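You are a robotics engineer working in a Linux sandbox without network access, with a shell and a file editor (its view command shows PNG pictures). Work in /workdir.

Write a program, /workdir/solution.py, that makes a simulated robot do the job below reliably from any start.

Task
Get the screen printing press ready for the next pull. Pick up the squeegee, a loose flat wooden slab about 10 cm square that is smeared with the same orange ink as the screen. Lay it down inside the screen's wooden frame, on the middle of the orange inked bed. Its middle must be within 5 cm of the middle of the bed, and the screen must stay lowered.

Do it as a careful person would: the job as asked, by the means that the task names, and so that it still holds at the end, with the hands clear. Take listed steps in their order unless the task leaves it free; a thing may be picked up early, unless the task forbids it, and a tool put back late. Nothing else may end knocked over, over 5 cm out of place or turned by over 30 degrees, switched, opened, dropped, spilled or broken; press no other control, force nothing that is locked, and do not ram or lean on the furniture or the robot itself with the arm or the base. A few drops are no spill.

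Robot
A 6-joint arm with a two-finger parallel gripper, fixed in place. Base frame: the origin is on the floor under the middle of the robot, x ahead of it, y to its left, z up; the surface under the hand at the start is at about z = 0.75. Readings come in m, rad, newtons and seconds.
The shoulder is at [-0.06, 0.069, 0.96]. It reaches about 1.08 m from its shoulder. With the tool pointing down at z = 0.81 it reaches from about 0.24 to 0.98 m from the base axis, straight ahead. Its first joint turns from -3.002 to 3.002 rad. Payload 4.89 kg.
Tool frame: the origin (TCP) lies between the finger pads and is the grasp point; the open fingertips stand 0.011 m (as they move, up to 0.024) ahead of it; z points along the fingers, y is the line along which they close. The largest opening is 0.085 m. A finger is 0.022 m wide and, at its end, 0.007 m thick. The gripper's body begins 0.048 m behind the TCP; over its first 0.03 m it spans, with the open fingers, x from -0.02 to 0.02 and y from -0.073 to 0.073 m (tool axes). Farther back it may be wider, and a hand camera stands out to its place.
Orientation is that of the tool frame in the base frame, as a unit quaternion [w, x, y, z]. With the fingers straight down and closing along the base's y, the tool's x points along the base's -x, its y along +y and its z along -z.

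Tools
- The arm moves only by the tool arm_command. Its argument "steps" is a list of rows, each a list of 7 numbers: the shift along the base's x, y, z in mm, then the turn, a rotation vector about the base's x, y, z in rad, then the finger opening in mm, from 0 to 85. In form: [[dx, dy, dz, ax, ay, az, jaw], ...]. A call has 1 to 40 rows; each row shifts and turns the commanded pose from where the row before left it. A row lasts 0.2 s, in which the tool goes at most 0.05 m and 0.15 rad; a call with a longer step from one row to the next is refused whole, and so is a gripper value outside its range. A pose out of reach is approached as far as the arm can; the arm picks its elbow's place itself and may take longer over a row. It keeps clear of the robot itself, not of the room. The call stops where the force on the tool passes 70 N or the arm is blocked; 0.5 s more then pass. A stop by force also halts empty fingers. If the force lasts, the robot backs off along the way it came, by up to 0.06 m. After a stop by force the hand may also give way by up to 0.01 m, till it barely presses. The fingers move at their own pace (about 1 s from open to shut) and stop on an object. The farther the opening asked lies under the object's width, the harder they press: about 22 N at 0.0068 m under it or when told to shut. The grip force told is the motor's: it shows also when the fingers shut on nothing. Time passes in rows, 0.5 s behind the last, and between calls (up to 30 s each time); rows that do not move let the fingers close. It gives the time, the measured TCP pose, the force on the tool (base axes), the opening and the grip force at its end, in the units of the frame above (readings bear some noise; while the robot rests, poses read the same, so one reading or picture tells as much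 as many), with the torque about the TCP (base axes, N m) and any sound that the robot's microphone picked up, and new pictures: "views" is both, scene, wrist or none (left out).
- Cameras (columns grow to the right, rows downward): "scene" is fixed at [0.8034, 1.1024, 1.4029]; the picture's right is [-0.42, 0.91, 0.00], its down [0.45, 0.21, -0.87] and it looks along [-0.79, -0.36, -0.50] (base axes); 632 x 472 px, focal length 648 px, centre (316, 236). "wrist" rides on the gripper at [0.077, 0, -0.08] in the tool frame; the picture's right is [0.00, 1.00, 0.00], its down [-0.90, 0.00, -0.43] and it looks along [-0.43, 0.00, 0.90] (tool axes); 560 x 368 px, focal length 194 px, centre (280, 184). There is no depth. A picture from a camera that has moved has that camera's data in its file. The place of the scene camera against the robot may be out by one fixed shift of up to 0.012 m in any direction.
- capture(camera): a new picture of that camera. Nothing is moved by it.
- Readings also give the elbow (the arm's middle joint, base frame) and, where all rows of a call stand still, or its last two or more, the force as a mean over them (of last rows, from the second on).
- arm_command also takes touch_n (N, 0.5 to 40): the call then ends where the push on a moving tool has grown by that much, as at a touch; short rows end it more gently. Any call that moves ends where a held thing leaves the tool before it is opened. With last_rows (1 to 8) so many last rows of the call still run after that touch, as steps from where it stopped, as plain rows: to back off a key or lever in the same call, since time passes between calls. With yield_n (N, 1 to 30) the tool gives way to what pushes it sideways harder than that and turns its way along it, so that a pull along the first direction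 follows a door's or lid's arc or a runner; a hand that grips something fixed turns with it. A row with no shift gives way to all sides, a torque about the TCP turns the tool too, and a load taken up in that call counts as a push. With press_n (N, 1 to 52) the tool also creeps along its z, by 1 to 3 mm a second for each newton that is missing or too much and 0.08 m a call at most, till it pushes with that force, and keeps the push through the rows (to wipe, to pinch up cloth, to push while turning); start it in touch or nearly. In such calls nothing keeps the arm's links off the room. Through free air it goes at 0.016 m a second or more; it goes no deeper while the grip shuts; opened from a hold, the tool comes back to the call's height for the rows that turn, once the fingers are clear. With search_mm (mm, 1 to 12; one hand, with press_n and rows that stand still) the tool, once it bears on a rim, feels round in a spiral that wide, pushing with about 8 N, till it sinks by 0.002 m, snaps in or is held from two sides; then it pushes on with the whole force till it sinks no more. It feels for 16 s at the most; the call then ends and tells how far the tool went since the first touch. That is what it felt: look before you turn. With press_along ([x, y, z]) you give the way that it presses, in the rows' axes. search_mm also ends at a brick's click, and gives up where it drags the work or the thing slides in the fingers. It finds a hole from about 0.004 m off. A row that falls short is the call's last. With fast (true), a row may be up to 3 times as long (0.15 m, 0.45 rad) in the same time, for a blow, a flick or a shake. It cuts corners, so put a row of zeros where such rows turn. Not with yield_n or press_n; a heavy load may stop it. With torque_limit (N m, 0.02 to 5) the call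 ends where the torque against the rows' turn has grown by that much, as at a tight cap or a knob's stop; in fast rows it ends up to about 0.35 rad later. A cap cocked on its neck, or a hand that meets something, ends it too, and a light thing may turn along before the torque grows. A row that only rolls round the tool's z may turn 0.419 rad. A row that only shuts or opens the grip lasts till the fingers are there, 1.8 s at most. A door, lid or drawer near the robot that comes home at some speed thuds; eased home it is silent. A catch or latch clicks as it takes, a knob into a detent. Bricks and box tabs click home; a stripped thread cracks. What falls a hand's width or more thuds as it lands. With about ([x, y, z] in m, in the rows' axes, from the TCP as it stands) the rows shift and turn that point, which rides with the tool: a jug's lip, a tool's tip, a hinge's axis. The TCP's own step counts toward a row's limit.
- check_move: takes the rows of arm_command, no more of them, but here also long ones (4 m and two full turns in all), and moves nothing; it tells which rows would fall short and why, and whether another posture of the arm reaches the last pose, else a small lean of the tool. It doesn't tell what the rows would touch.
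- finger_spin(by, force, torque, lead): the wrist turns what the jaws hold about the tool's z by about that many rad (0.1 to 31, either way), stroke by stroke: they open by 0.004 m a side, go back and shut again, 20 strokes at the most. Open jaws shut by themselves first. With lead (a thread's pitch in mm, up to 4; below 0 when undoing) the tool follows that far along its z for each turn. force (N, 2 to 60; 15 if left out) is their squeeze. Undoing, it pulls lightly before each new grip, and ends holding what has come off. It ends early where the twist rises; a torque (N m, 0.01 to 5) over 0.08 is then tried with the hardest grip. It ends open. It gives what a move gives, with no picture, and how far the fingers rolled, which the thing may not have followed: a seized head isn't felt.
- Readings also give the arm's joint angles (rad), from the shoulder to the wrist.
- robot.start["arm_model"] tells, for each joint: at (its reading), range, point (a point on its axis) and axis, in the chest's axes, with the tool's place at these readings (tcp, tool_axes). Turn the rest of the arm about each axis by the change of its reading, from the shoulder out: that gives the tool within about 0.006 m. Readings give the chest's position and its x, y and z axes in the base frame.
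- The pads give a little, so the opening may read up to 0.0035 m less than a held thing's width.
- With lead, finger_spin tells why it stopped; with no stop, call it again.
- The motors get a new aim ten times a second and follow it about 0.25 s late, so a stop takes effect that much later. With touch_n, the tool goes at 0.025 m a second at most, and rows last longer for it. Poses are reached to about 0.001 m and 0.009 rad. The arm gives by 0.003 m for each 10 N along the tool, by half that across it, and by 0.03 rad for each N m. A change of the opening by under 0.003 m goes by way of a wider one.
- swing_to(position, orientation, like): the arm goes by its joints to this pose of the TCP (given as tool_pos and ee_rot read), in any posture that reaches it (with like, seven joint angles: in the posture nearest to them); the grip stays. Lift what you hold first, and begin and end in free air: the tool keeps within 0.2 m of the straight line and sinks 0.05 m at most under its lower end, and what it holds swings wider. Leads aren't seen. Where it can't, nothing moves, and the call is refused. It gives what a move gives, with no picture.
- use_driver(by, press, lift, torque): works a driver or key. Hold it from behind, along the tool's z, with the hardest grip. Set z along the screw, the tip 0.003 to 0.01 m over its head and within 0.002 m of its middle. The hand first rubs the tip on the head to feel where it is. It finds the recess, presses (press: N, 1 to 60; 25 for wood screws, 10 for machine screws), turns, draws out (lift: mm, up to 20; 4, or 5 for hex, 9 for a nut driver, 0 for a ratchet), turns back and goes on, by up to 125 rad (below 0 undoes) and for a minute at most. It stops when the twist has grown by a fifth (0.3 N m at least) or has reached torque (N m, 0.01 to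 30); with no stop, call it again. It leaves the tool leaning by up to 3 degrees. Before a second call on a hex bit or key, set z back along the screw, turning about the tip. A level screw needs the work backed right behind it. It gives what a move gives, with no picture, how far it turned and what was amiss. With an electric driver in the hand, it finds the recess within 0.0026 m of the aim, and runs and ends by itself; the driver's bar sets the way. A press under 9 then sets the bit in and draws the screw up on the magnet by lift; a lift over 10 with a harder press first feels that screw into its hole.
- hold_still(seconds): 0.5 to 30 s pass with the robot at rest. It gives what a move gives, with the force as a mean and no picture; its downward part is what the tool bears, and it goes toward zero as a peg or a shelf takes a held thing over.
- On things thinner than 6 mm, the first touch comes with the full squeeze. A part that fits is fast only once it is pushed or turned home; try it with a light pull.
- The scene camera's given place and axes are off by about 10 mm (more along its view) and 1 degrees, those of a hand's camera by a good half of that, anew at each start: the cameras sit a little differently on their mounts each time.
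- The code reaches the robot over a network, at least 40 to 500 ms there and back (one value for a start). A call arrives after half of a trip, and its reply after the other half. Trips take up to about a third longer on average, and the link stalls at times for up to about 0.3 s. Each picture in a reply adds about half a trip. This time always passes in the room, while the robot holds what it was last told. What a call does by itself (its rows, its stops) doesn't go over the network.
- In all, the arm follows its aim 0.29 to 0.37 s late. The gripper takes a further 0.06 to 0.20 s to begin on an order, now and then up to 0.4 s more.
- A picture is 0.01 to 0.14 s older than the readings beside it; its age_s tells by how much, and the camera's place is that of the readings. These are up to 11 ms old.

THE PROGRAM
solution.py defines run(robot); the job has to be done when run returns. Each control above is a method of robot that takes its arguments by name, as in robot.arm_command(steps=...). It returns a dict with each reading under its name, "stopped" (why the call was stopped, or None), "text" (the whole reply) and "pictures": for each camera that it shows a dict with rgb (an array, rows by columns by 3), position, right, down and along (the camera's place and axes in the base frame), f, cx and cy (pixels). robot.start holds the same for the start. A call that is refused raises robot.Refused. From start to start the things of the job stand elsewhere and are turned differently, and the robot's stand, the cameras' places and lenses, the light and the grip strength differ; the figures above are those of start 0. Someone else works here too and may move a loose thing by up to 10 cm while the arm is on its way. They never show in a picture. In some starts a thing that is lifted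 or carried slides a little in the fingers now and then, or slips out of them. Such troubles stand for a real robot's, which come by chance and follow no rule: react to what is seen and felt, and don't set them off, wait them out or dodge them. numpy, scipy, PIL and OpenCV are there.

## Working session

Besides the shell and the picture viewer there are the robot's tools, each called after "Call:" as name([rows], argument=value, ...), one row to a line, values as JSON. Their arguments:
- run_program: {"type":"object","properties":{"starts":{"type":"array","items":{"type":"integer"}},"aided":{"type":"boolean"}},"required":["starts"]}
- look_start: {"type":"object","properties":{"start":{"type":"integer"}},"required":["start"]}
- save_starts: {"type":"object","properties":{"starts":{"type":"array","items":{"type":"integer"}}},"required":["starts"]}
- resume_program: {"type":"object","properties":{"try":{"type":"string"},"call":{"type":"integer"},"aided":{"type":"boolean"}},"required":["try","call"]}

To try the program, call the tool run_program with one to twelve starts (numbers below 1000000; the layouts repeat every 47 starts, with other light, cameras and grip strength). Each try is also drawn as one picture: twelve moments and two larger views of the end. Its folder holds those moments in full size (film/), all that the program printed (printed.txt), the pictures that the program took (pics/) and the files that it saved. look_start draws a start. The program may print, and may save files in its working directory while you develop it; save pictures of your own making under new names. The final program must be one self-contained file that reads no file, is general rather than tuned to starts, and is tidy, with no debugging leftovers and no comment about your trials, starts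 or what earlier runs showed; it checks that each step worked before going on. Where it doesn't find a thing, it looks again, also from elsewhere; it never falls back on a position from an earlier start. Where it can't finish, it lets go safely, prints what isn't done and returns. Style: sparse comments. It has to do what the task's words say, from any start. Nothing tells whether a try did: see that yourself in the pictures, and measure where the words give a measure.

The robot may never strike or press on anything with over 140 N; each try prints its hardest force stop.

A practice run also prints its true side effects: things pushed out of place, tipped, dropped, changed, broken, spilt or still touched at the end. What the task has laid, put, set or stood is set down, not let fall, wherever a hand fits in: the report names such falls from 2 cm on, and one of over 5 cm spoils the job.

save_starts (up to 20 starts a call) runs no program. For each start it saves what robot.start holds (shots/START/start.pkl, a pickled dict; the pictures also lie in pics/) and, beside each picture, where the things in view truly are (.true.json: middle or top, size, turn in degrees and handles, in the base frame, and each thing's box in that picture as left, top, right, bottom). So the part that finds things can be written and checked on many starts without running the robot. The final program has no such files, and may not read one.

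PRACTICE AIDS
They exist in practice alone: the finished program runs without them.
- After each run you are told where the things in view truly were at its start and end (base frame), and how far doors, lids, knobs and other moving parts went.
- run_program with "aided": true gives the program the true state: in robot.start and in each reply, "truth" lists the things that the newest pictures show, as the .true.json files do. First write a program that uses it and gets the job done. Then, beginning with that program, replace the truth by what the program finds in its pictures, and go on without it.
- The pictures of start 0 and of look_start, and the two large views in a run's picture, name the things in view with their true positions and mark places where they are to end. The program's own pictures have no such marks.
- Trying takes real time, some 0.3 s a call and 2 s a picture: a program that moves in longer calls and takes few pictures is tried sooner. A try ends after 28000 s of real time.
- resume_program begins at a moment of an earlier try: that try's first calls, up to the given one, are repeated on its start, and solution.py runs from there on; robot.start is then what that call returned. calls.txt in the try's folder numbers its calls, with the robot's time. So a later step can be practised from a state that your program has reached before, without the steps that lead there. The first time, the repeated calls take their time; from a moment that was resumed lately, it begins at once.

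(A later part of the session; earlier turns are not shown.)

```bash
cd /workdir && cat dev/plan.py
```

```text
# Blocks (x from, to, y from, to, top) in the press's axes: table, platen, bed, rails, sleeves.
GROUND = np.array([[-2, 2, -2, 2, -0.082], [-0.19, 0.18, -0.305, 0.2, -0.006], [-0.129, 0.129, -0.174, 0.174, 0],
                   [-0.129, -0.098, -0.174, 0.174, WALL], [0.098, 0.129, -0.174, 0.174, WALL],
                   [-0.129, 0.129, -0.174, -0.143, WALL], [-0.129, 0.129, 0.143, 0.174, WALL],
                   [-0.14, 0.11, -0.29, -0.24, 0.007]])
# Room left for the tall things behind and beside the press.
KEEP_OUT = np.array([[-2, 2, 0.16, 2, 0.165], [-2, -0.15, 0.04, 2, 0.165], [0.17, 2, 0.03, 2, 0.155],
                     [0.37, 2, -0.18, 2, 0.155], [0.39, 2, -0.6, 2, 0.07], [0.48, 2, -0.35, 2, 0.4]])
CAMERA = np.array([0.077, 0, -0.08])
FINGER_WIDTH = 0.022
CARRY_HEIGHT = WALL + 0.011
HOVER = 0.045
OPEN = 0.085
FRICTION_RADIUS = 0.04


def tip_ahead(gap):
    """The fingertips swing forward on their links as they close."""
    return np.sqrt(0.0568 ** 2 - (gap / 2 - 0.0055) ** 2) - 0.032


def hand_balls(gap):
    a, h = tip_ahead(gap), gap / 2
    return np.array([[x * FINGER_WIDTH / 2, y * (h + 0.0075 + 0.18 * back), a - back, 0]
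                     for x in (-1, 1) for y in (-1, 1) for back in np.arange(0, 0.045, 0.004)]
                    + [[0, y * 0.054, z, 0.023] for y in (-1, 0, 1) for z in (-0.05, -0.08)]
                    + [[0, 0, -0.1, 0.042], [0, 0, -0.14, 0.045], [0, 0, -0.19, 0.05], [*CAMERA, 0.025]])


class Press:
    def __init__(self, bed, yaw):
        self.p, self.R = bed, turn(UP * yaw)

    def local(self, points):
        return (points - self.p) @ self.R

    def world(self, *point):
        return self.p + self.R @ point

    def ground(self, points):
        x, y = self.local(points).T[:2, :, None]
        over = (x > GROUND[:, 0]) & (x < GROUND[:, 1]) & (y > GROUND[:, 2]) & (y < GROUND[:, 3])
        return self.p[2] + np.where(over, GROUND[:, 4], -1).max(1)

    def clearance(self, balls):
        blocks = np.vstack([GROUND, KEEP_OUT])
        x, y, z = self.local(balls[:, :3]).T[:, :, None]
        out = np.array([np.maximum(blocks[:, 0] - x, x - blocks[:, 1]),
                        np.maximum(blocks[:, 2] - y, y - blocks[:, 3]), z - blocks[:, 4]])
        distance = np.linalg.norm(np.maximum(out, 0), axis=0) + np.minimum(out.max(0), 0)
        return (distance - balls[:, 3:]).min()


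class Grip(NamedTuple):
    """A hold across the handle, one finger on the blade's ledge.

    The tool leans along the blade toward `way`, holds `short` of the middle,
    and may be rolled (back finger deeper) or skewed a little for reach."""
    way: float
    lean: float
    short: float
    roll: float
    skew: float

    def cost(self):
        return abs(self.lean) + 4 * abs(self.roll) + 5 * abs(self.skew) + 6 * self.short + 0.2 * (self.lean < 0)

    def pose(self, slab):
        R = leaning(self.way, self.lean)
        tip = (heading(self.way) * (0.008 * np.clip(self.lean / 0.35, -1, 1) - self.short)
               + UP * (FINGER_WIDTH / 2 * abs(np.sin(self.lean)) - STEP))
        ledge = np.array([0, HANDLE / 2 - 0.008 * max(self.roll, 0), -STEP])
        rolled, skewed = turn([self.roll, 0, 0]), slab.R @ turn(UP * self.skew)
        p = ledge + rolled @ (tip - tip_ahead(HANDLE) * R[:, 2] - ledge)
        return slab.p + skewed @ p, skewed @ rolled @ R


GRIPS = sorted((Grip(way, np.radians(lean), short, np.radians(roll), np.radians(skew))
                for way in (0, np.pi) for lean in range(-10, 46, 5) for short in (0, 0.01, 0.02)
                for roll in (0, 3, 6) for skew in (0, -4, 4)), key=Grip.cost)
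PLAIN_GRIPS = [grip for grip in GRIPS if grip.roll == grip.skew == 0 and grip.short == 0.01]


class Shift(NamedTuple):
    """A move of the fingertips that shifts the squeegee: from on top if pressed, else from its side."""
    gap: float
    poses: list
    pressed: bool


def touching(point, R, gap):
    """The pose of the leaning tool with its fingertips' lower edge at a point."""
    return point - tip_ahead(gap) * R[:, 2] + FINGER_WIDTH / 2 * R[:, 0], R


def above(slab, R):
    return touching(slab.p + HOVER * UP, R, OPEN)


def level(middle, yaw):
    R = turn(UP * yaw)
    return Slab(middle - R @ [0, BLADE / 2, -THICK / 2], R)


def between(a, b, step=0.012, angle=0.1):
    """Poses of the squeegee from a to b."""
    w = rotvec(b.R @ a.R.T)
    n = int(max(np.linalg.norm(b.p - a.p) / step, np.linalg.norm(w) / angle)) + 1
    return [Slab(a.p + (b.p - a.p) * k / n, turn(w * k / n) @ a.R) for k in range(1, n + 1)]


def riding(tool, slab):
    """The tool's pose as a function of the squeegee's, while the two move as one."""
    p, R = slab.R.T @ (tool[0] - slab.p), slab.R.T @ tool[1]
    return lambda s: (s.p + s.R @ p, s.R @ R)


class Planner:
    def __init__(self, arm, press):
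        self.arm, self.press = arm, press
        self.leeway = 0.003

    def clear(self, poses, gap=OPEN, margin=0.002, bend=0.28):
        """Whether the arm can follow these poses without a touch and without a joint going round."""
        hand, last = hand_balls(gap), None
        for p, R in poses:
            q = self.arm.joints(p, R, bend)
            if q is None or (last is not None and abs(q - last).max() > 1):
                return False
            balls = np.column_stack([p + hand[:, :3] @ R.T, hand[:, 3]])
            if self.press.clearance(np.vstack([balls, self.arm.bulk(q)])) < margin:
                return False
            last = q
        return True

    def passes(self, poses):
        """Whether the open hand is also high enough to miss the squeegee, wherever that lies."""
        hand = hand_balls(OPEN)
        lowest = min((p[2] + hand[:, :3] @ R[2] - hand[:, 3]).min() for p, R in poses)
        return lowest > self.press.p[2] + 0.08 and self.clear(poses, margin=0.005, bend=0.1)

    def graspable(self, slab, grip):
        p, R = grip.pose(slab)
        return self.clear([(p + t * slab.R[:, 2], R) for t in (0, 0.01, HOVER)], margin=self.leeway)

    def lift(self, slab):
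        """The squeegee's way up to where it hangs level, just higher than the frame."""
        x, y, z = self.press.local(slab.middle)
        aside = self.press.R @ [np.clip(x * 10, -1, 1) * 0.012 * (z < -0.02), 0, 0]
        free = Slab(slab.p + UP * 0.011 + aside, slab.R)
        height = max(free.middle[2], self.press.p[2] + CARRY_HEIGHT + THICK / 2)
        return between(slab, free, 0.006) + between(free, level(np.array([*free.middle[:2], height]), slab.yaw))

    def carry(self, slab, tool, short):
        """The way from hanging level at `slab` to hanging over the bed, `short` of its middle; or None."""
        goal = self.press.world(0, -short, CARRY_HEIGHT + THICK / 2)
        options = []
        for swing in np.radians(np.arange(-200, 201, 8)):
            laid = level(goal - UP * CARRY_HEIGHT, slab.yaw + swing)
            q = self.arm.joints(*tool(laid), 0.33)
            if q is not None and abs(q[5]) < 2.95 and self.clear([tool(laid)], margin=0.005):
                options.append((0.15 * abs(swing) - min(q[2], 0.7), swing))
        for _, swing in sorted(options):
            n = int(max(np.linalg.norm(goal - slab.middle) / 0.015, abs(swing) / 0.07)) + 1
            t = np.arange(1, n + 1) / n
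            for moves, turns in ((t, t), (t ** 2, 1 - (1 - t) ** 2)):
                way = [level(slab.middle + (goal - slab.middle) * m, slab.yaw + swing * k) for m, k in zip(moves, turns)]
                if self.clear(map(tool, [slab] + way), HANDLE, bend=0.22):
                    return way
        return None

    def transfer(self, slab):
        """The best grip and the way to the bed, to its middle or else to where a better grip is had; or None."""
        lift = self.lift(slab)
        goals = [(5 * short, short) for short in (0, 0.01, 0.02)]
        if np.linalg.norm(self.press.local(slab.middle) - [0, -0.03, THICK / 2]) > 0.06 or slab.tilt > 0.1:
            goals += [(3, 0.05), (4, 0.075)]
        options = sorted((grip.cost() + 4 * cost, i, short) for i, grip in enumerate(GRIPS) for cost, short in goals)
        tools = {}
        for _, i, short in options:
            if i not in tools:
                tool = riding(GRIPS[i].pose(slab), slab)
                usable = self.graspable(slab, GRIPS[i]) and self.clear(map(tool, [slab] + lift), HANDLE, bend=0.22)
                tools[i] = tool if usable else None
            way = tools[i] and self.carry(lift[-1], tools[i], short)
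            if way:
                return GRIPS[i], way
        return None

    def footing(self, slab, margin=0.0):
        """How far within its support the squeegee's weight would act at this level pose; 0 if it doesn't fit there."""
        x, y = np.meshgrid(np.linspace(-1, 1, 19) * (LENGTH / 2 + margin),
                           np.linspace(-HANDLE / 2 - margin, HANDLE / 2 + BLADE + margin, 19))
        points = slab.p + np.column_stack([x.ravel(), y.ravel(), np.full(x.size, -THICK)]) @ slab.R.T
        sunk = self.press.ground(points) - points[:, 2]
        borne = (sunk > -0.01) & (abs(x) <= LENGTH / 2).ravel() & (abs(y) <= HANDLE / 2).ravel()
        if sunk.max() > 0.01 or borne.sum() < 3:
            return 0.0
        hull = cv2.convexHull(np.float32(points[borne, :2] * 1000))
        return cv2.pointPolygonTest(hull, tuple(slab.p[:2] * 1000), True) / 1000

    def within_grasp(self, slab):
        return any(self.graspable(slab, grip) for grip in PLAIN_GRIPS)

    def drag(self, slab):
        """A way to slide the squeegee over the wet bed, under two fingertips, to where it can be gripped; or None."""
        flat = level(np.array([*slab.middle[:2], self.press.p[2] + THICK / 2]), slab.yaw)
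        moves = sorted((far / 0.04 + abs(twist), far, way, twist) for far in (0.025, 0.04, 0.055)
                       for way in np.arange(12) * np.pi / 6 for twist in np.radians([0, 20, -20, 32, -32, 44, -44]))
        for _, far, way, twist in moves:
            move = lambda share: level(flat.middle + heading(way) * far * share, flat.yaw + twist * share)
            if self.footing(move(1), 0.006) < 0.01 or not self.within_grasp(move(0.7)):
                continue
            for lean, azimuth in product(np.radians([20, 30, 38, 45, 10]), np.radians([0, -10, 10, -20, 20, -35, 35])):
                R = leaning(self.arm.away(slab.p) + azimuth - twist / 2, lean)
                R = turn(np.cross(slab.R[:, 2], R[:, 1]) * (R[:, 1] @ slab.R[:, 2])) @ R
                gap = 0.07 if abs(R[:, 1] @ slab.R[:, 0]) > 0.6 else 0.05
                start = touching(slab.p, R, gap)
                poses = [start, *map(riding(start, flat), between(flat, move(1), 0.0025, 0.035))]
                if self.clear([above(slab, R)] + poses, gap):
                    return Shift(gap, poses, pressed=True)
        return None

    def poke(self, slab):
        """A push on one end of the handle that turns the squeegee toward where it can be gripped; or None."""
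        ex, ey, ez = slab.R.T
        radial = heading(self.arm.away(slab.p))
        options = []
        for end, corner, far in product((-1, 1), (-1, 1), (0.012, 0.02, 0.028)):
            push, arm = -end * ex, corner * 0.026
            share = far / (arm ** 2 + FRICTION_RADIUS ** 2)
            goal = slab.moved(end * share * np.array([-FRICTION_RADIUS ** 2, 0, 0, 0, 0, arm]))
            footing = min(self.footing(goal), self.footing(Slab(slab.p + 0.9 * far * push, slab.R)), 0.01)
            if footing > 0.004 or slab.tilt > 0.1:
                merit = (1 - far if self.within_grasp(goal) else abs(goal.R[:, 0] @ radial)) + 50 * footing
                options.append((merit, far, push, slab.p + end * LENGTH / 2 * ex + arm * ey))
        for _, far, push, spot in sorted(options, key=lambda option: -option[0]):
            for lean, azimuth in product(np.radians([30, 20, 40, 10]), np.radians([0, 20, -20, 180, 160, 200])):
                R = leaning(slab.yaw + np.pi / 2 + azimuth, lean)
                out = unit(R[:, 2] * [1, 1, 0])
                standoff = 0.014 + 0.012 * abs(out @ push)
                p, _ = touching(spot - standoff * push - 0.004 * out - 0.012 * ez, R, 0)
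                poses = [(p + push * t, R) for t in np.arange(0, far + 0.007, 0.003)]
                if out @ push > -0.1 and self.clear([above(slab, R)] + poses, 0):
                    return Shift(0, poses, pressed=False)
        return None

    def shift(self, slab):
        x, y, _ = self.press.local(slab.middle)
        on_bed = abs(x) < OPENING[0] and abs(y) < OPENING[1] and slab.bottom < self.press.p[2] + 0.01
        return (on_bed and self.drag(slab)) or self.poke(slab)
```

```bash
cd /workdir && cat dev/job.py; cat nt.sh
```

```text
TABLE = 0.75
SQUEEZE = HANDLE - 0.01
# Azimuth and lean in degrees; so varied that the pictures also give the camera's mount.
SURVEY = [(-25, 38), (-65, 30), (-120, 8), (120, 8), (60, 30), (15, 30)]
# Spots around the bed, in the press's axes, from above which the squeegee is looked for.
SEARCH = [(0.1, -0.19), (0, -0.02), (0.28, -0.17), (-0.12, -0.22), (0.2, -0.38), (-0.05, -0.42), (-0.3, -0.12)]


def ink_patch(picture):
    """Roughly where the largest orange patch in a picture lies; None if there is none."""
    mask = cv2.inRange(cv2.cvtColor(picture["rgb"], cv2.COLOR_RGB2HSV), (7, 200, 110), (23, 255, 255))
    mask = cv2.morphologyEx(cv2.morphologyEx(mask, cv2.MORPH_OPEN, np.ones((3, 3))), cv2.MORPH_CLOSE, np.ones((9, 9)))
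    count, labels, stats, _ = cv2.connectedComponentsWithStats(mask)
    if count < 2 or stats[1:, cv2.CC_STAT_AREA].max() < 200:
        return None
    view = View(picture)
    rays = view.rays(np.argwhere(labels == 1 + stats[1:, cv2.CC_STAT_AREA].argmax())[:, ::-1])
    return np.median(view.p + rays * (TABLE + BED_HEIGHT - view.p[2]) / rays[:, 2:], 0)


class Job:
    def __init__(self, robot):
        self.robot, self.hand = robot, Hand(robot)
        self.arm = self.hand.arm
        self.mount = np.zeros(6)
        self.press = self.planner = self.doubted = None

    def capture(self, camera):
        LOG.append(self.robot.capture(camera=camera)); return LOG[-1]["pictures"][camera]  #dbg
        return self.robot.capture(camera=camera)["pictures"][camera]

    def view(self):
        return View(self.capture("wrist"), self.mount, fingers=True)

    def go(self, p, R):
        """Travel by the joints, with the shoulder raised as far as the way needs."""
        q0, q1 = self.hand.angles(), self.arm.joints(p, R, 0.0)
        if self.planner is None:
            swung = np.array([q1[0], *q0[1:]])
            return self.hand.follow(self.hand.sweep(q0, swung) + self.hand.sweep(swung, q1))
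        for rise in (0, 0.05, 0.1, 0.17, 0.25, 0.35):
            up = np.array([0, -rise, 0, 0, 0, 0])
            over = self.hand.sweep(q0 + up, q1 + up)
            if self.planner.passes(over):
                return self.hand.follow(self.hand.sweep(q0, q0 + up) + over + self.hand.sweep(q1 + up, q1))
        note('no way')  #dbg
        return False

    def rise(self):
        """Lift the open fingers off whatever they were at."""
        top = self.hand.p + 0.035 * UP
        for _ in range(3):
            if self.hand.line(top, step=0.012):
                break

    def look(self, target, height, azimuth=None, lean=25, aside=0.0):
        """A wrist picture of a spot from above, or from as near there as the arm gets; None if from nowhere."""
        away = self.arm.away(target)
        if azimuth is None:
            azimuth = 10 if self.hand.angles()[5] < 0 else -30
        R = leaning(away + np.radians(azimuth), np.radians(lean))
        sight = R @ [-0.17, 0, 1]
        wanted = target + sight * height / sight[2] - R @ CAMERA + aside * R[:, 1]
        for back, up in sorted(product(np.arange(0, 0.26, 0.01), np.arange(0, 0.16, 0.02)), key=sum):
            p = wanted - back * heading(away) + up * UP
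            if self.arm.joints(p, R, 0.3) is not None and (self.planner is None or self.planner.passes([(p, R)])):
                return self.view() if self.go(p, R) else None
        return None

    def overviews(self):
        """Pictures in which to look for the ink: the scene camera's, then the hand's all round."""
        yield self.robot.start["pictures"]["scene"]
        yield self.capture("scene")
        ahead = self.arm.away(self.hand.p)
        for azimuth in ahead + np.array([0, 0.7, -0.7, 1.4, -1.4]):
            pose = self.arm.base + 0.6 * heading(azimuth) + 0.2 * UP, leaning(azimuth + 0.2, 1.0)
            if self.arm.joints(*pose) is not None and self.go(*pose):
                yield self.capture("wrist")

    def find_press(self):
        for picture in self.overviews():
            guess = ink_patch(picture)
            if guess is None:
                continue
            away = self.arm.away(guess)
            views = [self.look(guess - 0.1 * heading(away), 0.29, azimuth, lean) for azimuth, lean in SURVEY]
            views = [v for v in views if v]
            if len(views) < 4:
                continue
            self.mount = calibrate(views)
            frame = find_frame(views, guess, away)
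            note('frame', frame, (truth('inked screen bed') or {}).get('top'), 'mount', self.mount, len(views))  #dbg
            if frame:
                self.press = Press(*frame)
                self.planner = Planner(self.arm, self.press)
                return True
        return False

    def measure(self, slab):
        """The squeegee's pose and two close views that agree on it; None if it isn't there."""
        earlier = []
        for aside in (-0.06, 0.06, -0.1, 0.1, 0):
            view = self.look(slab.p, max(0.2, self.press.p[2] + 0.22 - slab.p[2]), aside=aside)
            if view is None:
                continue
            slab = refine([view], slab)
            if likeness(view, slab) < 0.88:
                slab = detect(view, slab.p, self.press.p[2] - BED_HEIGHT)
            note('close', err(slab), slab and '%.2f' % likeness(view, slab))  #dbg
            if slab is None:
                return None
            for other in earlier[::-1]:
                fit = refine([other, view], slab)
                if agrees(view, fit) and agrees(other, fit):
                    return fit, [other, view]
            earlier.append(view)
        return None

    def locate(self, last):
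        """Look for the squeegee where it last was, then all around the press."""
        spots = [self.press.world(x, y, 0) for x, y in SEARCH]
        for spot in ([] if last is None else [last]) + spots + spots:
            view = self.look(spot, self.press.p[2] + 0.28 - spot[2])
            slab = view and detect(view, spot, self.press.p[2] - BED_HEIGHT)
            note('search', self.press.local(spot).round(2), err(slab), slab and '%.2f' % likeness(view, slab))  #dbg
            found = slab and self.measure(slab)
            if found:
                return found
        return None, []

    def hover(self, slab, views, p, R):
        """Go above the squeegee and look once more; its pose, or None if it may have been moved."""
        if not self.go(p, R):
            return None
        view = self.view()
        fit = refine(views + [view], slab)
        note('hover', err(fit), ['%.2f' % likeness(v, fit) for v in views + [view]], agrees(view, fit))  #dbg
        if agrees(view, fit):
            return fit
        # Found again at the very place doubted before: then glare or shade spoils this picture.
        unmoved = self.doubted is not None and np.linalg.norm(slab.p - self.doubted) < 0.003
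        self.doubted = slab.p
        return slab if unmoved else None

    def holding(self):
        return HANDLE - 0.007 < self.hand.reply["finger_gap"] < HANDLE + 0.005

    def pick(self, slab, views, grip):
        """Close the fingers on the handle; the squeegee's pose, or None if they hold nothing."""
        p, R = grip.pose(slab)
        slab = self.hover(slab, views, p + HOVER * slab.R[:, 2], R)
        if slab is None:
            return None
        p, R = grip.pose(slab)
        if self.hand.line(p + 0.01 * slab.R[:, 2], R, step=0.005, touch_n=4):
            self.hand.line(p, R, step=0.002, touch_n=4)
        note('down', slab.R.T @ (self.hand.p - p) * 1000, rotvec(self.hand.R @ R.T), self.hand.reply['force'])  #dbg
        if np.linalg.norm(self.hand.p - p) < 0.0025:
            self.hand.grip(SQUEEZE)
            note('grip', self.hand.reply['finger_gap'], self.hand.reply['grasp_force'], self.hand.reply['force'])  #dbg
            if self.holding():
                return slab
        else:
            self.planner.leeway = min(self.planner.leeway + 0.002, 0.008)
        self.let_go()
        return None

    def unload(self):
        """Lower what the fingers still hold until something bears it."""
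        if self.hand.jaw == 1000 * SQUEEZE and self.holding() and self.hand.reply["force"][2] < 3:
            self.hand.line(self.hand.p - 0.15 * UP, step=0.003, touch_n=4)

    def let_go(self):
        if self.hand.jaw < 1000 * OPEN:
            self.hand.grip(OPEN)
        self.rise()

    def bear(self, poses):
        """Follow a way with the squeegee in hand; False if it was lost or met something."""
        for _ in range(3):
            if self.hand.follow(poses) or not self.holding() or np.linalg.norm(self.hand.reply["force"]) > 12:
                break
            nearest = np.argmin([np.linalg.norm(p - self.hand.p) + 0.1 * np.linalg.norm(rotvec(R @ self.hand.R.T))
                                 for p, R in poses])
            poses = poses[nearest:]
        return self.holding() and np.linalg.norm(poses[-1][0] - self.hand.p) < 0.006

    def in_hand(self, slab, tool):
        """Where the squeegee that was gripped at `slab` is now, by the camera or else by the tool's pose."""
        p, R = tool(slab)
        change = self.hand.R @ R.T
        slab = Slab(self.hand.p + change @ (slab.p - p), change @ slab.R, slab.side)
        view = self.view()
        seen = refine([view], slab)
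        note('in hand', err(seen), '%.2f' % likeness(view, seen), 'slid', (slab.R.T @ (seen.p - slab.p) * 1000).round(1), np.degrees(rotvec(slab.R.T @ seen.R)).round(1), self.hand.reply['finger_gap'])  #dbg
        return seen if likeness(view, seen) > 0.8 else slab

    def set_down(self, slab):
        """Lower the squeegee, level, until the bed bears it; True if it did."""
        tool = riding((self.hand.p, self.hand.R), slab)
        x, y, _ = self.press.local(slab.middle)
        for back in np.arange(0, 0.04, 0.004):
            p, R = tool(level(self.press.world(x, y - back, THICK / 2), slab.yaw))
            if self.planner.clear([(p, R)], HANDLE, bend=0.2):
                break
        else:
            return False
        if self.hand.line(p + 0.007 * UP, R, step=0.005, touch_n=5):
            self.hand.line(p - 0.004 * UP, R, step=0.0015, touch_n=4)
        note('set down', back, (self.hand.p - p) * 1000, self.hand.reply['force'], self.hand.reply['finger_gap'])  #dbg
        return self.holding() and self.hand.p[2] - p[2] < 0.006

    def transfer(self, slab, way):
        """Carry the gripped squeegee over the bed and lay it down; True if it stayed in the fingers till then."""
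        tool = riding((self.hand.p, self.hand.R), slab)
        lift = self.planner.lift(slab)
        laid = False
        if self.bear([tool(s) for s in lift]):
            droop = max(0, lift[-1].bottom - self.in_hand(slab, tool).bottom - 0.004) * UP
            if self.bear([(p + droop, R) for p, R in map(tool, lift[-1:] + way)]):
                laid = self.set_down(self.in_hand(slab, tool))
        if not laid:
            self.unload()
        self.let_go()
        return laid

    def nudge(self, slab, views, shift):
        """Shift the squeegee with the fingertips, without lifting it."""
        p, R = shift.poses[0]
        if self.hover(slab, views, *above(slab, R)) is None:
            return
        self.hand.grip(shift.gap)
        self.hand.line(np.array([*p[:2], self.hand.p[2]]), R, rest=0)
        if shift.pressed:
            if self.hand.line(p + 0.008 * UP, R, step=0.005, touch_n=4):
                self.hand.line(p - 0.006 * UP, R, step=0.002, touch_n=3)
            if self.hand.reply["stopped"] and abs(self.hand.p[2] - p[2]) < 0.005:
                push = {"press_n": 12, "press_along": [0, 0, -1]}
                self.hand.follow([], rest=5, **push)
                self.hand.follow([(np.array([*p[:2], self.hand.p[2]]), R) for p, R in shift.poses[1:]], **push)
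        elif self.hand.line(p, R, step=0.004, touch_n=4):
            self.hand.follow(shift.poses[1:], touch_n=8)
            self.hand.line((self.hand.p + p) / 2, step=0.005)
        self.rise()
        self.hand.grip(OPEN)

    def withdraw(self):
        if self.hand.jaw < 1000 * OPEN:
            self.unload()
            self.let_go()
        q = self.hand.angles()
        self.hand.follow(self.hand.sweep(q, q - [0, 0.12, 0, 0, 0, 0]))

    def lies_ready(self, slab):
        x, y, z = self.press.local(slab.middle)
        return np.hypot(x, y) < 0.035 and abs(z - THICK / 2) < 0.006 and slab.tilt < 0.1

    def do(self):
        """None once the squeegee is seen lying on the middle of the bed; else what went wrong."""
        if not self.find_press():
            return "the screen's frame wasn't found"
        last, laid = None, False
        for _ in range(14):
            slab, views = self.locate(last)
            note('located', err(slab))  #dbg
            if slab is None:
                return "the squeegee wasn't found"
            last = slab.p
            if laid and self.lies_ready(slab):
                return None
            laid = False
            plan = self.planner.transfer(slab)
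            note('plan', plan and (np.degrees([plan[0].way, plan[0].lean, plan[0].roll, plan[0].skew]).round(), plan[0].short, self.press.local(plan[1][-1].middle)))  #dbg
            if plan:
                grip, way = plan
                slab = self.pick(slab, views, grip)
                if slab:
                    laid = self.transfer(slab, way)
                    last = np.array([*self.hand.p[:2], self.press.p[2] + THICK])
                continue
            shift = self.planner.shift(slab)
            note('shift', shift and (shift[0], shift[1][-1][0] - shift[1][0][0], np.degrees(rotvec(shift[1][-1][1] @ shift[1][0][1].T))))  #dbg
            if shift is None:
                return "the squeegee lies where the fingers can't get at it"
            self.nudge(slab, views, shift)
        return "the squeegee couldn't be laid on the middle of the bed"


def run(robot):
    job = Job(robot)
    try:
        trouble = job.do()
    except robot.Refused as refusal:
        trouble = f"a move was refused ({refusal})"
    finally:  #dbg
        savelog(robot)  #dbg
    job.withdraw()
    print(f"Not done: {trouble}." if trouble else "The squeegee lies on the middle of the bed.")
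#!/bin/bash
# nt.sh RUN [pattern to drop]
for d in runs/$1*; do echo $d; grep -Ev "${2:- frame | close | search }" $d/notes.txt | sed -E 's/array|np.float64//g; s/stopped in row/row/; s/the force on the tool changed by as much as was.*aske/touch/; s/ +/ /g' | cut -c1-170; done
```

```bash
cd /workdir; ./nt.sh 015 ' frame | close | search | hover | touch|changed by| down | grip ' | cut -c1-150 | head -90
```

```text
runs/015_start1
 19 58.0 located at [0.215 0.862 0.877] yaw -171 tilt 0.9
 19 58.0 plan (([180., 30., 0., 0.]), 0, ([0. , 0. , 0.054]))
 26 72.6 in hand at [0.215 0.863 0.888] yaw -171 tilt 2.1 0.90 slid [-0.3 -0.5 0.5] [-1.8 0.3 0.1] 0.0761
 28 77.2 in hand at [0.093 1.006 0.889] yaw -115 tilt 1.0 0.91 slid [-0.4 -0.6 0.5] [-1.2 0. 0.2] 0.0761
 41 121.6 located at [0.093 1.006 0.843] yaw -115 tilt 0.5
runs/015_start12
 22 80.2 located at [0.115 0.916 0.86 ] yaw 120 tilt 21.5
 22 80.2 plan (([ 0., 35., 0., 0.]), 0, ([0. , 0. , 0.054]))
 30 104.4 in hand at [0.116 0.916 0.888] yaw 120 tilt 2.4 0.91 slid [ 0.1 -0.4 -0.3] [-1.3 2. 0.2] 0.0758
 32 108.1 in hand at [0.095 1.005 0.887] yaw 97 tilt 1.6 0.91 slid [-0.2 -0.4 -0.3] [-1.5 0.9 0.2] 0.0758
 45 157.0 located at [0.095 1.006 0.843] yaw 97 tilt 0.6
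runs/015_start18
 22 67.0 located at [0.247 0.946 0.876] yaw -176 tilt 0.3
 22 67.0 plan None
 22 67.0 shift (0, ([-0.0239, -0.0018, 0. ]), ([0., 0., 0.]))
 41 129.3 located at [0.228 0.941 0.876] yaw -167 tilt 0.2
 41 129.3 plan (([180., 45., 0., 4.]), 0.02, ([0. , 0. , 0.054]))
 48 142.8 in hand at [0.23 0.939 0.888] yaw -167 tilt 1.9 0.91 slid [-0.4 2.3 -0.1] [-1.7 0.9 0.8] 0.0768
 50 146.7 in hand at [0.146 1.053 0.887] yaw -119 tilt 1.4 0.90 slid [-0.7 2.4 -1.3] [1.1 0.6 0.6] 0.0768
 63 190.4 located at [0.145 1.052 0.842] yaw -119 tilt 0.4
runs/015_start2
 22 72.5 located at [0.323 0.892 0.876] yaw -135 tilt 0.5
 22 72.5 plan (([180., 30., 0., 0.]), 0.01, ([0. , 0. , 0.054]))
 29 86.9 in hand at [0.323 0.892 0.889] yaw -135 tilt 6.3 0.89 slid [-1.4 1. 1. ] [-4.1 -5.1 0.1] 0.0764
 31 91.3 in hand at [0.194 1.003 0.886] yaw -119 tilt 10.0 0.90 slid [-1.4 1. -3.7] [ -0.7 -10. -0. ] 0.0759
 44 138.1 located at [0.194 1.003 0.843] yaw -119 tilt 0.1
runs/015_start21
 21 67.5 located at [ 0.853 -0.083 0.877] yaw 25 tilt 1.3
 21 67.5 plan (([ 0., 10., 0., 0.]), 0.01, ([0. , 0. , 0.054]))
 29 108.4 in hand at [ 0.853 -0.083 0.889] yaw 25 tilt 1.7 0.91 slid [-0. 0.9 -0.5] [ 2.1 -0.4 -0.4] 0.0759
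 31 112.8 in hand at [ 1.005 -0.041 0.889] yaw 1 tilt 1.2 0.91 slid [0.2 0.9 0.4] [ 0.9 -0.4 -0.1] 0.0759
 44 158.2 located at [ 1.004 -0.04 0.844] yaw 1 tilt 0.8
runs/015_start27
 21 67.8 located at [0.286 0.789 0.856] yaw 52 tilt 24.3
 21 67.8 plan (([ 0., 30., 0., 0.]), 0, ([0. , 0. , 0.054]))
 28 83.4 in hand at [0.285 0.789 0.889] yaw 52 tilt 1.9 0.90 slid [0.2 1.6 0.4] [-1.3 -1.5 -0.2] 0.0759
 30 89.1 in hand at [0.139 1.006 0.888] yaw 60 tilt 2.2 0.88 slid [0.2 1.5 0.4] [-1.7 -1.2 0. ] 0.0759
 43 135.7 located at [0.14 1.006 0.844] yaw 60 tilt 0.3
runs/015_start3
 22 68.5 located at [0.266 0.761 0.846] yaw 146 tilt 8.9
 22 68.5 plan (([ 0., 25., 0., 0.]), 0.01, ([0. , 0. , 0.054]))
 30 91.3 in hand at [0.264 0.761 0.887] yaw 146 tilt 4.8 0.92 slid [0.4 0.8 0.4] [-4.2 -1.8 -0.4] 0.0758
 32 96.8 in hand at [0.145 1.006 0.886] yaw 90 tilt 2.0 0.92 slid [ 0.2 0.9 -0. ] [-2. -0.6 -0.4] 0.0758
 45 141.1 located at [0.145 1.006 0.842] yaw 90 tilt 0.3
runs/015_start5
 21 70.3 located at [0.253 0.858 0.876] yaw -13 tilt 0.1
 21 70.3 plan (([180., 25., 0., 0.]), 0.01, ([0. , 0. , 0.054]))
 28 92.3 in hand at [0.252 0.856 0.887] yaw -12 tilt 1.5 0.95 slid [-0.8 -2.4 1.1] [-1.6 0. 0.5] 0.0758
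 30 98.5 in hand at [0.19 1.005 0.887] yaw -93 tilt 8.3 0.90 slid [-0.5 -2.1 -3.5] [ 0.8 -8.3 0.1] 0.0758
 43 144.9 located at [0.19 1.003 0.842] yaw -93 tilt 0.7
runs/015_start8
 21 70.5 located at [0.131 0.975 0.843] yaw -65 tilt 1.0
 21 70.5 plan (([180., 40., 0., 0.]), 0.01, ([0. , 0. , 0.054]))
 29 94.9 in hand at [0.131 0.974 0.888] yaw -65 tilt 1.7 0.93 slid [ 0.1 -0.1 0.7] [-1.1 1.3 0. ] 0.0763
 31 98.2 in hand at [0.144 1.055 0.889] yaw -89 tilt 2.0 0.90 slid [-0.1 -0.3 -0.3] [1.7 0.2 0.1] 0.0763
 44 144.0 located at [0.145 1.056 0.843] yaw -89 tilt 0.8
runs/015_start9
 22 69.1 located at [0.179 0.9 0.876] yaw -159 tilt 0.9
 22 69.1 plan (([180., 45., 0., 0.]), 0.02, ([0. , 0. , 0.054]))
 29 84.6 in hand at [0.179 0.901 0.888] yaw -158 tilt 2.6 0.91 slid [-0.3 -1.1 0.7] [-2.3 1.1 0.3] 0.0762
 31 88.7 in hand at [0.142 1.057 0.888] yaw -119 tilt 1.1 0.92 slid [-0.3 -0.9 0. ] [-0.6 1.1 0.2] 0.0762
 44 133.8 located at [0.142 1.057 0.843] yaw -119 tilt 0.3
```

Call:
run_program(starts=[10,13,15,17,19,22,24,25,26,28,29])

```text
start 10: the program ran to its end; ended at 202 s after 65 calls; force stops 0; side effects: none; picture: runs/016_start10/film.png
truly, at the start (base frame, m): squeegee middle [0.241, 0.832, 0.877], turned 43.0 degrees; inked screen bed top [0.143, 1.006, 0.834], turned 0.0 degrees; foam offcut middle [-0.144, 0.585, 0.752]; flowered cloth middle [-0.212, 0.593, 0.753]; cloth scrap middle [-0.308, 0.476, 0.751]
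truly, at the end (base frame, m): squeegee middle [0.145, 1.004, 0.843], turned 63.0 degrees; inked screen bed top [0.143, 1.006, 0.834], turned 0.0 degrees; printing screen middle [0.145, 1.01, 0.85], turned to -0.0 degrees (shut 0.0, open 68.0); plastic sleeve middle [0.097, 0.803, 0.83]; plastic sleeve middle [0.124, 0.749, 0.84]; plastic sleeve middle [0.124, 0.748, 0.84]; sleeve block middle [0.125, 0.75, 0.837], turned 2.0 degrees; sleeve block middle [0.124, 0.749, 0.832], turned 2.0 degrees; knotted cover bag middle [0.378, 1.098, 0.897]; ink cup middle [0.373, 1.094, 0.854], turned 0.0 degrees; sleeve block middle [0.168, 0.818, 0.753], turned 90.0 degrees; sleeve block middle [0.122, 0.817, 0.753], turned 91.0 degrees; plastic sleeve middle [0.363, 0.838, 0.759]; plastic sleeve middle [0.369, 0.845, 0.759]; sleeve block middle [0.37, 0.856, 0.754], turned -96.0 degrees; sleeve block middle [0.375, 0.847, 0.757], turned -97.0 degrees
truly, parts that move: printing screen turns from 0 (shut) to 68 (open) degrees: -0 at the start, -0 to -0 on the way, -0 at the end
The squeegee lies on the middle of the bed.

start 13: the program ran to its end; ended at 141 s after 45 calls; force stops 0; side effects: none; picture: runs/016_start13/film.png
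truly, at the start (base frame, m): squeegee middle [0.281, 0.845, 0.877], turned 84.0 degrees; inked screen bed top [0.193, 1.006, 0.834], turned 0.0 degrees; foam offcut middle [-0.094, 0.585, 0.752]; flowered cloth middle [-0.162, 0.593, 0.753]; plastic sleeve middle [0.174, 0.748, 0.84]; plastic sleeve middle [0.174, 0.749, 0.84]; sleeve block middle [0.175, 0.75, 0.837], turned 2.0 degrees; sleeve block middle [0.174, 0.749, 0.832], turned 2.0 degrees
truly, at the end (base frame, m): squeegee middle [0.192, 1.004, 0.843], turned 92.0 degrees; inked screen bed top [0.193, 1.006, 0.834], turned 0.0 degrees; printing screen middle [0.195, 1.01, 0.85], turned to -0.0 degrees (shut 0.0, open 68.0); plastic sleeve middle [0.147, 0.803, 0.83]; plastic sleeve middle [0.174, 0.749, 0.84]; plastic sleeve middle [0.174, 0.748, 0.84]; sleeve block middle [0.175, 0.75, 0.837], turned 2.0 degrees; sleeve block middle [0.174, 0.749, 0.832], turned 2.0 degrees; sleeve block middle [0.172, 0.817, 0.753], turned 91.0 degrees; sleeve block middle [0.218, 0.818, 0.753], turned 90.0 degrees; sleeve block middle [0.126, 0.818, 0.753], turned 88.0 degrees; tin lid middle [-0.038, 1.128, 0.944], turned 12.0 degrees; knotted cover bag middle [0.428, 1.098, 0.897]; ink cup middle [0.423, 1.094, 0.854], turned 0.0 degrees; plastic sleeve middle [0.413, 0.838, 0.759]; plastic sleeve middle [0.419, 0.845, 0.759]
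truly, parts that move: printing screen turns from 0 (shut) to 68 (open) degrees: -0 at the start, -0 to -0 on the way, -0 at the end
The squeegee lies on the middle of the bed.

start 15: the program ran to its end; ended at 134 s after 45 calls; force stops 0; side effects: none; picture: runs/016_start15/film.png
truly, at the start (base frame, m): squeegee middle [0.264, 0.914, 0.877], turned 23.0 degrees; inked screen bed top [0.143, 1.056, 0.834], turned 0.0 degrees; cloth scrap middle [-0.308, 0.526, 0.751]; flowered cloth middle [-0.212, 0.643, 0.753]; foam offcut middle [-0.144, 0.635, 0.752]
truly, at the end (base frame, m): squeegee middle [0.142, 1.054, 0.843], turned 63.0 degrees; inked screen bed top [0.143, 1.056, 0.834], turned 0.0 degrees; printing screen middle [0.145, 1.06, 0.85], turned to -0.0 degrees (shut 0.0, open 68.0); plastic sleeve middle [0.097, 0.853, 0.83]; plastic sleeve middle [0.124, 0.799, 0.84]; plastic sleeve middle [0.124, 0.798, 0.84]; sleeve block middle [0.125, 0.8, 0.837], turned 2.0 degrees; sleeve block middle [0.124, 0.799, 0.832], turned 2.0 degrees; knotted cover bag middle [0.378, 1.148, 0.897]; ink cup middle [0.373, 1.144, 0.854], turned 0.0 degrees; sleeve block middle [0.168, 0.868, 0.753], turned 90.0 degrees; sleeve block middle [0.122, 0.867, 0.753], turned 91.0 degrees; plastic sleeve middle [0.363, 0.888, 0.759]; plastic sleeve middle [0.369, 0.895, 0.759]; sleeve block middle [0.37, 0.906, 0.754], turned -96.0 degrees; sleeve block middle [0.375, 0.897, 0.757], turned -97.0 degrees
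truly, parts that move: printing screen turns from 0 (shut) to 68 (open) degrees: -0 at the start, -0 to -0 on the way, -0 at the end
The squeegee lies on the middle of the bed.

start 17: the program ran to its end; ended at 172 s after 45 calls; force stops 0; side effects: none; picture: runs/016_start17/film.png
truly, at the start (base frame, m): squeegee middle [0.223, 0.771, 0.846], turned 170.0 degrees; inked screen bed top [0.093, 1.006, 0.834], turned 0.0 degrees; jar lid middle [0.526, 0.514, 0.813], turned 0.0 degrees; rubber band middle [0.481, 0.409, 0.751], turned 0.0 degrees; cord offcut middle [0.482, 0.461, 0.752]; pigment jar middle [0.526, 0.514, 0.784], turned 0.0 degrees; power lead middle [0.48, 0.569, 0.755]; lead connector middle [0.339, 0.688, 0.755], turned -175.0 degrees; plastic sleeve middle [0.074, 0.747, 0.841]; plastic sleeve middle [0.074, 0.748, 0.84]; sleeve block middle [0.075, 0.749, 0.837], turned 2.0 degrees; sleeve block middle [0.074, 0.748, 0.832], turned 2.0 degrees
truly, at the end (base frame, m): squeegee middle [0.092, 1.004, 0.843], turned 97.0 degrees; inked screen bed top [0.093, 1.006, 0.834], turned 0.0 degrees; printing screen middle [0.095, 1.01, 0.85], turned to -0.0 degrees (shut 0.0, open 68.0); plastic sleeve middle [0.047, 0.803, 0.83]; plastic sleeve middle [0.074, 0.748, 0.84]; plastic sleeve middle [0.074, 0.745, 0.84]; sleeve block middle [0.075, 0.749, 0.837], turned 2.0 degrees; sleeve block middle [0.074, 0.748, 0.832], turned 2.0 degrees; sleeve block middle [0.118, 0.818, 0.753], turned 90.0 degrees; sleeve block middle [0.072, 0.817, 0.753], turned 91.0 degrees; sleeve block middle [0.026, 0.818, 0.753], turned 88.0 degrees; knotted cover bag middle [0.328, 1.098, 0.897]; tin lid middle [-0.138, 1.128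, 0.944], turned 12.0 degrees; ink cup middle [0.323, 1.094, 0.854], turned 0.0 degrees; plastic sleeve middle [0.313, 0.838, 0.759]; plastic sleeve middle [0.319, 0.845, 0.759]
truly, parts that move: printing screen turns from 0 (shut) to 68 (open) degrees: -0 at the start, -0 to -0 on the way, -0 at the end
The squeegee lies on the middle of the bed.

start 19: the program ran to its end; ended at 153 s after 45 calls; force stops 0; side effects: none; picture: runs/016_start19/film.png
truly, at the start (base frame, m): squeegee middle [0.174, 0.974, 0.843], turned -67.0 degrees; inked screen bed top [0.143, 1.056, 0.834], turned 0.0 degrees; plastic sleeve middle [0.124, 0.798, 0.84]; plastic sleeve middle [0.124, 0.799, 0.84]; sleeve block middle [0.125, 0.8, 0.837], turned 2.0 degrees; sleeve block middle [0.124, 0.799, 0.832], turned 2.0 degrees; plastic sleeve middle [0.097, 0.853, 0.83]
truly, at the end (base frame, m): squeegee middle [0.143, 1.054, 0.843], turned -83.0 degrees; inked screen bed top [0.143, 1.056, 0.834], turned 0.0 degrees; printing screen middle [0.145, 1.06, 0.85], turned to -0.0 degrees (shut 0.0, open 68.0); plastic sleeve middle [0.097, 0.853, 0.83]; plastic sleeve middle [0.124, 0.799, 0.84]; plastic sleeve middle [0.124, 0.798, 0.84]; sleeve block middle [0.125, 0.8, 0.837], turned 2.0 degrees; sleeve block middle [0.124, 0.799, 0.832], turned 2.0 degrees; sleeve block middle [0.122, 0.867, 0.753], turned 91.0 degrees; sleeve block middle [0.168, 0.868, 0.753], turned 90.0 degrees; sleeve block middle [0.076, 0.868, 0.753], turned 88.0 degrees; tin lid middle [-0.088, 1.178, 0.944], turned 12.0 degrees; knotted cover bag middle [0.378, 1.148, 0.897]; ink cup middle [0.373, 1.144, 0.854], turned 0.0 degrees; ink tin middle [-0.088,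 1.178, 0.87], turned 12.0 degrees; plastic sleeve middle [0.363, 0.888, 0.759]
truly, parts that move: printing screen turns from 0 (shut) to 68 (open) degrees: -0 at the start, -0 to -0 on the way, -0 at the end
The squeegee lies on the middle of the bed.

start 22: the program ran to its end; ended at 142 s after 46 calls; force stops 0; side effects: none; picture: runs/016_start22/film.png
truly, at the start (base frame, m): squeegee middle [0.253, 0.879, 0.877], turned -77.0 degrees; inked screen bed top [0.143, 1.006, 0.834], turned 0.0 degrees; cloth scrap middle [-0.308, 0.476, 0.751]; flowered cloth middle [-0.212, 0.593, 0.753]; foam offcut middle [-0.144, 0.585, 0.752]
truly, at the end (base frame, m): squeegee middle [0.144, 1.004, 0.843], turned -86.0 degrees; inked screen bed top [0.143, 1.006, 0.834], turned 0.0 degrees; printing screen middle [0.145, 1.01, 0.85], turned to -0.0 degrees (shut 0.0, open 68.0); plastic sleeve middle [0.097, 0.803, 0.83]; plastic sleeve middle [0.124, 0.749, 0.84]; plastic sleeve middle [0.124, 0.748, 0.84]; sleeve block middle [0.125, 0.75, 0.837], turned 2.0 degrees; sleeve block middle [0.124, 0.749, 0.832], turned 2.0 degrees; sleeve block middle [0.122, 0.817, 0.753], turned 91.0 degrees; sleeve block middle [0.168, 0.818, 0.753], turned 90.0 degrees; sleeve block middle [0.076, 0.818, 0.753], turned 88.0 degrees; tin lid middle [-0.088, 1.128, 0.944], turned 12.0 degrees; knotted cover bag middle [0.378, 1.098, 0.897]; ink cup middle [0.373, 1.094, 0.854], turned 0.0 degrees; plastic sleeve middle [0.363, 0.838, 0.759]; ink tin middle [-0.088, 1.128, 0.87], turned 12.0 degrees
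truly, parts that move: printing screen turns from 0 (shut) to 68 (open) degrees: -0 at the start, -0 to -0 on the way, -0 at the end
The squeegee lies on the middle of the bed.

start 24: the program ran to its end; ended at 139 s after 45 calls; force stops 0; side effects: none; picture: runs/016_start24/film.png
truly, at the start (base frame, m): squeegee middle [0.232, 0.769, 0.844], turned -170.0 degrees; inked screen bed top [0.093, 1.006, 0.834], turned 0.0 degrees; jar lid middle [0.526, 0.514, 0.813], turned 0.0 degrees; rubber band middle [0.481, 0.409, 0.751], turned 0.0 degrees; cord offcut middle [0.482, 0.461, 0.752]; pigment jar middle [0.526, 0.514, 0.784], turned 0.0 degrees; power lead middle [0.48, 0.569, 0.755]; lead connector middle [0.339, 0.688, 0.755], turned -175.0 degrees; bottle cap middle [0.653, 0.504, 0.89], turned -72.0 degrees; foam mat middle [0.459, 0.66, 0.752]; bottle cap middle [0.591, 0.506, 0.785], turned 0.0 degrees; plastic sleeve middle [0.074, 0.748, 0.841]; cardboard disc middle [0.585, 0.472, 0.751], turned 0.0 degrees; plastic sleeve middle [0.074, 0.749, 0.84]
truly, at the end (base frame, m): squeegee middle [0.092, 1.005, 0.843], turned 95.0 degrees; inked screen bed top [0.093, 1.006, 0.834], turned 0.0 degrees; printing screen middle [0.095, 1.01, 0.85], turned to -0.0 degrees (shut 0.0, open 68.0); plastic sleeve middle [0.047, 0.803, 0.83]; plastic sleeve middle [0.073, 0.749, 0.84]; plastic sleeve middle [0.073, 0.748, 0.84]; sleeve block middle [0.075, 0.749, 0.837], turned 2.0 degrees; sleeve block middle [0.074, 0.748, 0.832], turned 2.0 degrees; sleeve block middle [0.118, 0.818, 0.753], turned 90.0 degrees; sleeve block middle [0.072, 0.817, 0.753], turned 91.0 degrees; sleeve block middle [0.026, 0.818, 0.753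], turned 88.0 degrees; knotted cover bag middle [0.328, 1.098, 0.897]; tin lid middle [-0.138, 1.128, 0.944], turned 12.0 degrees; ink cup middle [0.323, 1.094, 0.854], turned 0.0 degrees; plastic sleeve middle [0.313, 0.838, 0.759]; plastic sleeve middle [0.319, 0.845, 0.759]
truly, parts that move: printing screen turns from 0 (shut) to 68 (open) degrees: -0 at the start, -0 to -0 on the way, -0 at the end
The squeegee lies on the middle of the bed.

start 25: the program ran to its end; ended at 140 s after 45 calls; force stops 0; side effects: none; picture: runs/016_start25/film.png
truly, at the start (base frame, m): squeegee middle [0.152, 0.943, 0.843], turned -39.0 degrees; inked screen bed top [0.143, 1.006, 0.834], turned 0.0 degrees; plastic sleeve middle [0.124, 0.748, 0.84]; plastic sleeve middle [0.124, 0.749, 0.84]; sleeve block middle [0.125, 0.75, 0.837], turned 2.0 degrees; sleeve block middle [0.124, 0.749, 0.832], turned 2.0 degrees
truly, at the end (base frame, m): squeegee middle [0.143, 1.004, 0.843], turned -87.0 degrees; inked screen bed top [0.143, 1.006, 0.834], turned 0.0 degrees; printing screen middle [0.145, 1.01, 0.85], turned to -0.0 degrees (shut 0.0, open 68.0); plastic sleeve middle [0.097, 0.803, 0.83]; plastic sleeve middle [0.124, 0.749, 0.84]; plastic sleeve middle [0.124, 0.748, 0.84]; sleeve block middle [0.125, 0.75, 0.837], turned 2.0 degrees; sleeve block middle [0.124, 0.749, 0.832], turned 2.0 degrees; sleeve block middle [0.122, 0.817, 0.753], turned 91.0 degrees; sleeve block middle [0.168, 0.818, 0.753], turned 90.0 degrees; sleeve block middle [0.076, 0.818, 0.753], turned 88.0 degrees; tin lid middle [-0.088, 1.128, 0.944], turned 12.0 degrees; knotted cover bag middle [0.378, 1.098, 0.897]; ink cup middle [0.373,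 1.094, 0.854], turned 0.0 degrees; plastic sleeve middle [0.363, 0.838, 0.759]; ink tin middle [-0.088, 1.128, 0.87], turned 12.0 degrees
truly, parts that move: printing screen turns from 0 (shut) to 68 (open) degrees: -0 at the start, -0 to -0 on the way, -0 at the end
The squeegee lies on the middle of the bed.

start 26: the program ran to its end; ended at 137 s after 45 calls; force stops 0; side effects: none; picture: runs/016_start26/film.png
truly, at the start (base frame, m): squeegee middle [0.252, 0.905, 0.877], turned -32.0 degrees; inked screen bed top [0.143, 1.006, 0.834], turned 0.0 degrees; foam offcut middle [-0.144, 0.585, 0.752]; plastic sleeve middle [0.124, 0.748, 0.84]; plastic sleeve middle [0.124, 0.749, 0.84]; sleeve block middle [0.125, 0.75, 0.837], turned 2.0 degrees; sleeve block middle [0.124, 0.749, 0.832], turned 2.0 degrees; flowered cloth middle [-0.212, 0.593, 0.753]; plastic sleeve middle [0.097, 0.803, 0.83]
truly, at the end (base frame, m): squeegee middle [0.144, 1.004, 0.843], turned -80.0 degrees; inked screen bed top [0.143, 1.006, 0.834], turned 0.0 degrees; printing screen middle [0.145, 1.01, 0.85], turned to -0.0 degrees (shut 0.0, open 68.0); plastic sleeve middle [0.097, 0.803, 0.83]; plastic sleeve middle [0.124, 0.749, 0.84]; plastic sleeve middle [0.124, 0.748, 0.84]; sleeve block middle [0.125, 0.75, 0.837], turned 2.0 degrees; sleeve block middle [0.124, 0.749, 0.832], turned 2.0 degrees; sleeve block middle [0.122, 0.817, 0.753], turned 91.0 degrees; sleeve block middle [0.168, 0.818, 0.753], turned 90.0 degrees; sleeve block middle [0.076, 0.818, 0.753], turned 88.0 degrees; tin lid middle [-0.088, 1.128, 0.944], turned 12.0 degrees; knotted cover bag middle [0.378, 1.098, 0.897]; ink cup middle [0.373, 1.094,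 0.854], turned 0.0 degrees; plastic sleeve middle [0.363, 0.838, 0.759]; ink tin middle [-0.088, 1.128, 0.87], turned 12.0 degrees
truly, parts that move: printing screen turns from 0 (shut) to 68 (open) degrees: -0 at the start, -0 to -0 on the way, -0 at the end
The squeegee lies on the middle of the bed.

start 28: the program ran to its end; ended at 140 s after 44 calls; force stops 0; side effects: none; picture: runs/016_start28/film.png
truly, at the start (base frame, m): squeegee middle [0.202, 0.978, 0.843], turned 56.0 degrees; inked screen bed top [0.193, 1.056, 0.834], turned 0.0 degrees; plastic sleeve middle [0.174, 0.798, 0.84]; plastic sleeve middle [0.174, 0.799, 0.84]; sleeve block middle [0.175, 0.8, 0.837], turned 2.0 degrees; sleeve block middle [0.174, 0.799, 0.832], turned 2.0 degrees; plastic sleeve middle [0.147, 0.853, 0.83]; foam offcut middle [-0.094, 0.635, 0.752]
truly, at the end (base frame, m): squeegee middle [0.194, 1.046, 0.843], turned 56.0 degrees; inked screen bed top [0.193, 1.056, 0.834], turned 0.0 degrees; printing screen middle [0.195, 1.06, 0.85], turned to -0.0 degrees (shut 0.0, open 68.0); plastic sleeve middle [0.147, 0.853, 0.83]; plastic sleeve middle [0.174, 0.799, 0.84]; plastic sleeve middle [0.174, 0.798, 0.84]; sleeve block middle [0.175, 0.8, 0.837], turned 2.0 degrees; sleeve block middle [0.174, 0.799, 0.832], turned 2.0 degrees; knotted cover bag middle [0.428, 1.148, 0.897]; sleeve block middle [0.218, 0.868, 0.753], turned 90.0 degrees; ink cup middle [0.423, 1.144, 0.854], turned 0.0 degrees; sleeve block middle [0.172, 0.867, 0.753], turned 91.0 degrees; plastic sleeve middle [0.413, 0.888, 0.759]; plastic sleeve middle [0.419, 0.895, 0.759]; sleeve block middle [0.126, 0.868, 0.753], turned 88.0 degrees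; sleeve block middle [0.42, 0.906, 0.754], turned -96.0 degrees
truly, parts that move: printing screen turns from 0 (shut) to 68 (open) degrees: -0 at the start, -0 to -0 on the way, -0 at the end
The squeegee lies on the middle of the bed.

start 29: the program ran to its end; ended at 137 s after 45 calls; force stops 0; side effects: none; picture: runs/016_start29/film.png
truly, at the start (base frame, m): squeegee middle [0.276, 0.762, 0.845], turned -136.0 degrees; inked screen bed top [0.143, 1.006, 0.834], turned 0.0 degrees; foam offcut middle [-0.144, 0.585, 0.752]; flowered cloth middle [-0.212, 0.593, 0.753]; cloth scrap middle [-0.308, 0.476, 0.751]; plastic sleeve middle [0.125, 0.747, 0.841]; plastic sleeve middle [0.125, 0.749, 0.84]; sleeve block middle [0.125, 0.749, 0.837], turned 2.0 degrees
truly, at the end (base frame, m): squeegee middle [0.143, 1.004, 0.843], turned -121.0 degrees; inked screen bed top [0.143, 1.006, 0.834], turned 0.0 degrees; printing screen middle [0.145, 1.01, 0.85], turned to -0.0 degrees (shut 0.0, open 68.0); plastic sleeve middle [0.097, 0.803, 0.83]; plastic sleeve middle [0.125, 0.749, 0.84]; plastic sleeve middle [0.124, 0.747, 0.84]; sleeve block middle [0.125, 0.749, 0.837], turned 2.0 degrees; sleeve block middle [0.124, 0.748, 0.832], turned 2.0 degrees; knotted cover bag middle [0.378, 1.098, 0.897]; ink cup middle [0.373, 1.094, 0.854], turned 0.0 degrees; sleeve block middle [0.168, 0.818, 0.753], turned 90.0 degrees; sleeve block middle [0.122, 0.817, 0.753], turned 91.0 degrees; sleeve block middle [0.076, 0.818, 0.753], turned 88.0 degrees; plastic sleeve middle [0.363, 0.838, 0.759]; plastic sleeve middle [0.369, 0.845, 0.759]; sleeve block middle [0.37, 0.856, 0.754], turned -96.0 degrees
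truly, parts that move: printing screen turns from 0 (shut) to 68 (open) degrees: -0 at the start, -0 to -0 on the way, -0 at the end
The squeegee lies on the middle of the bed.
```

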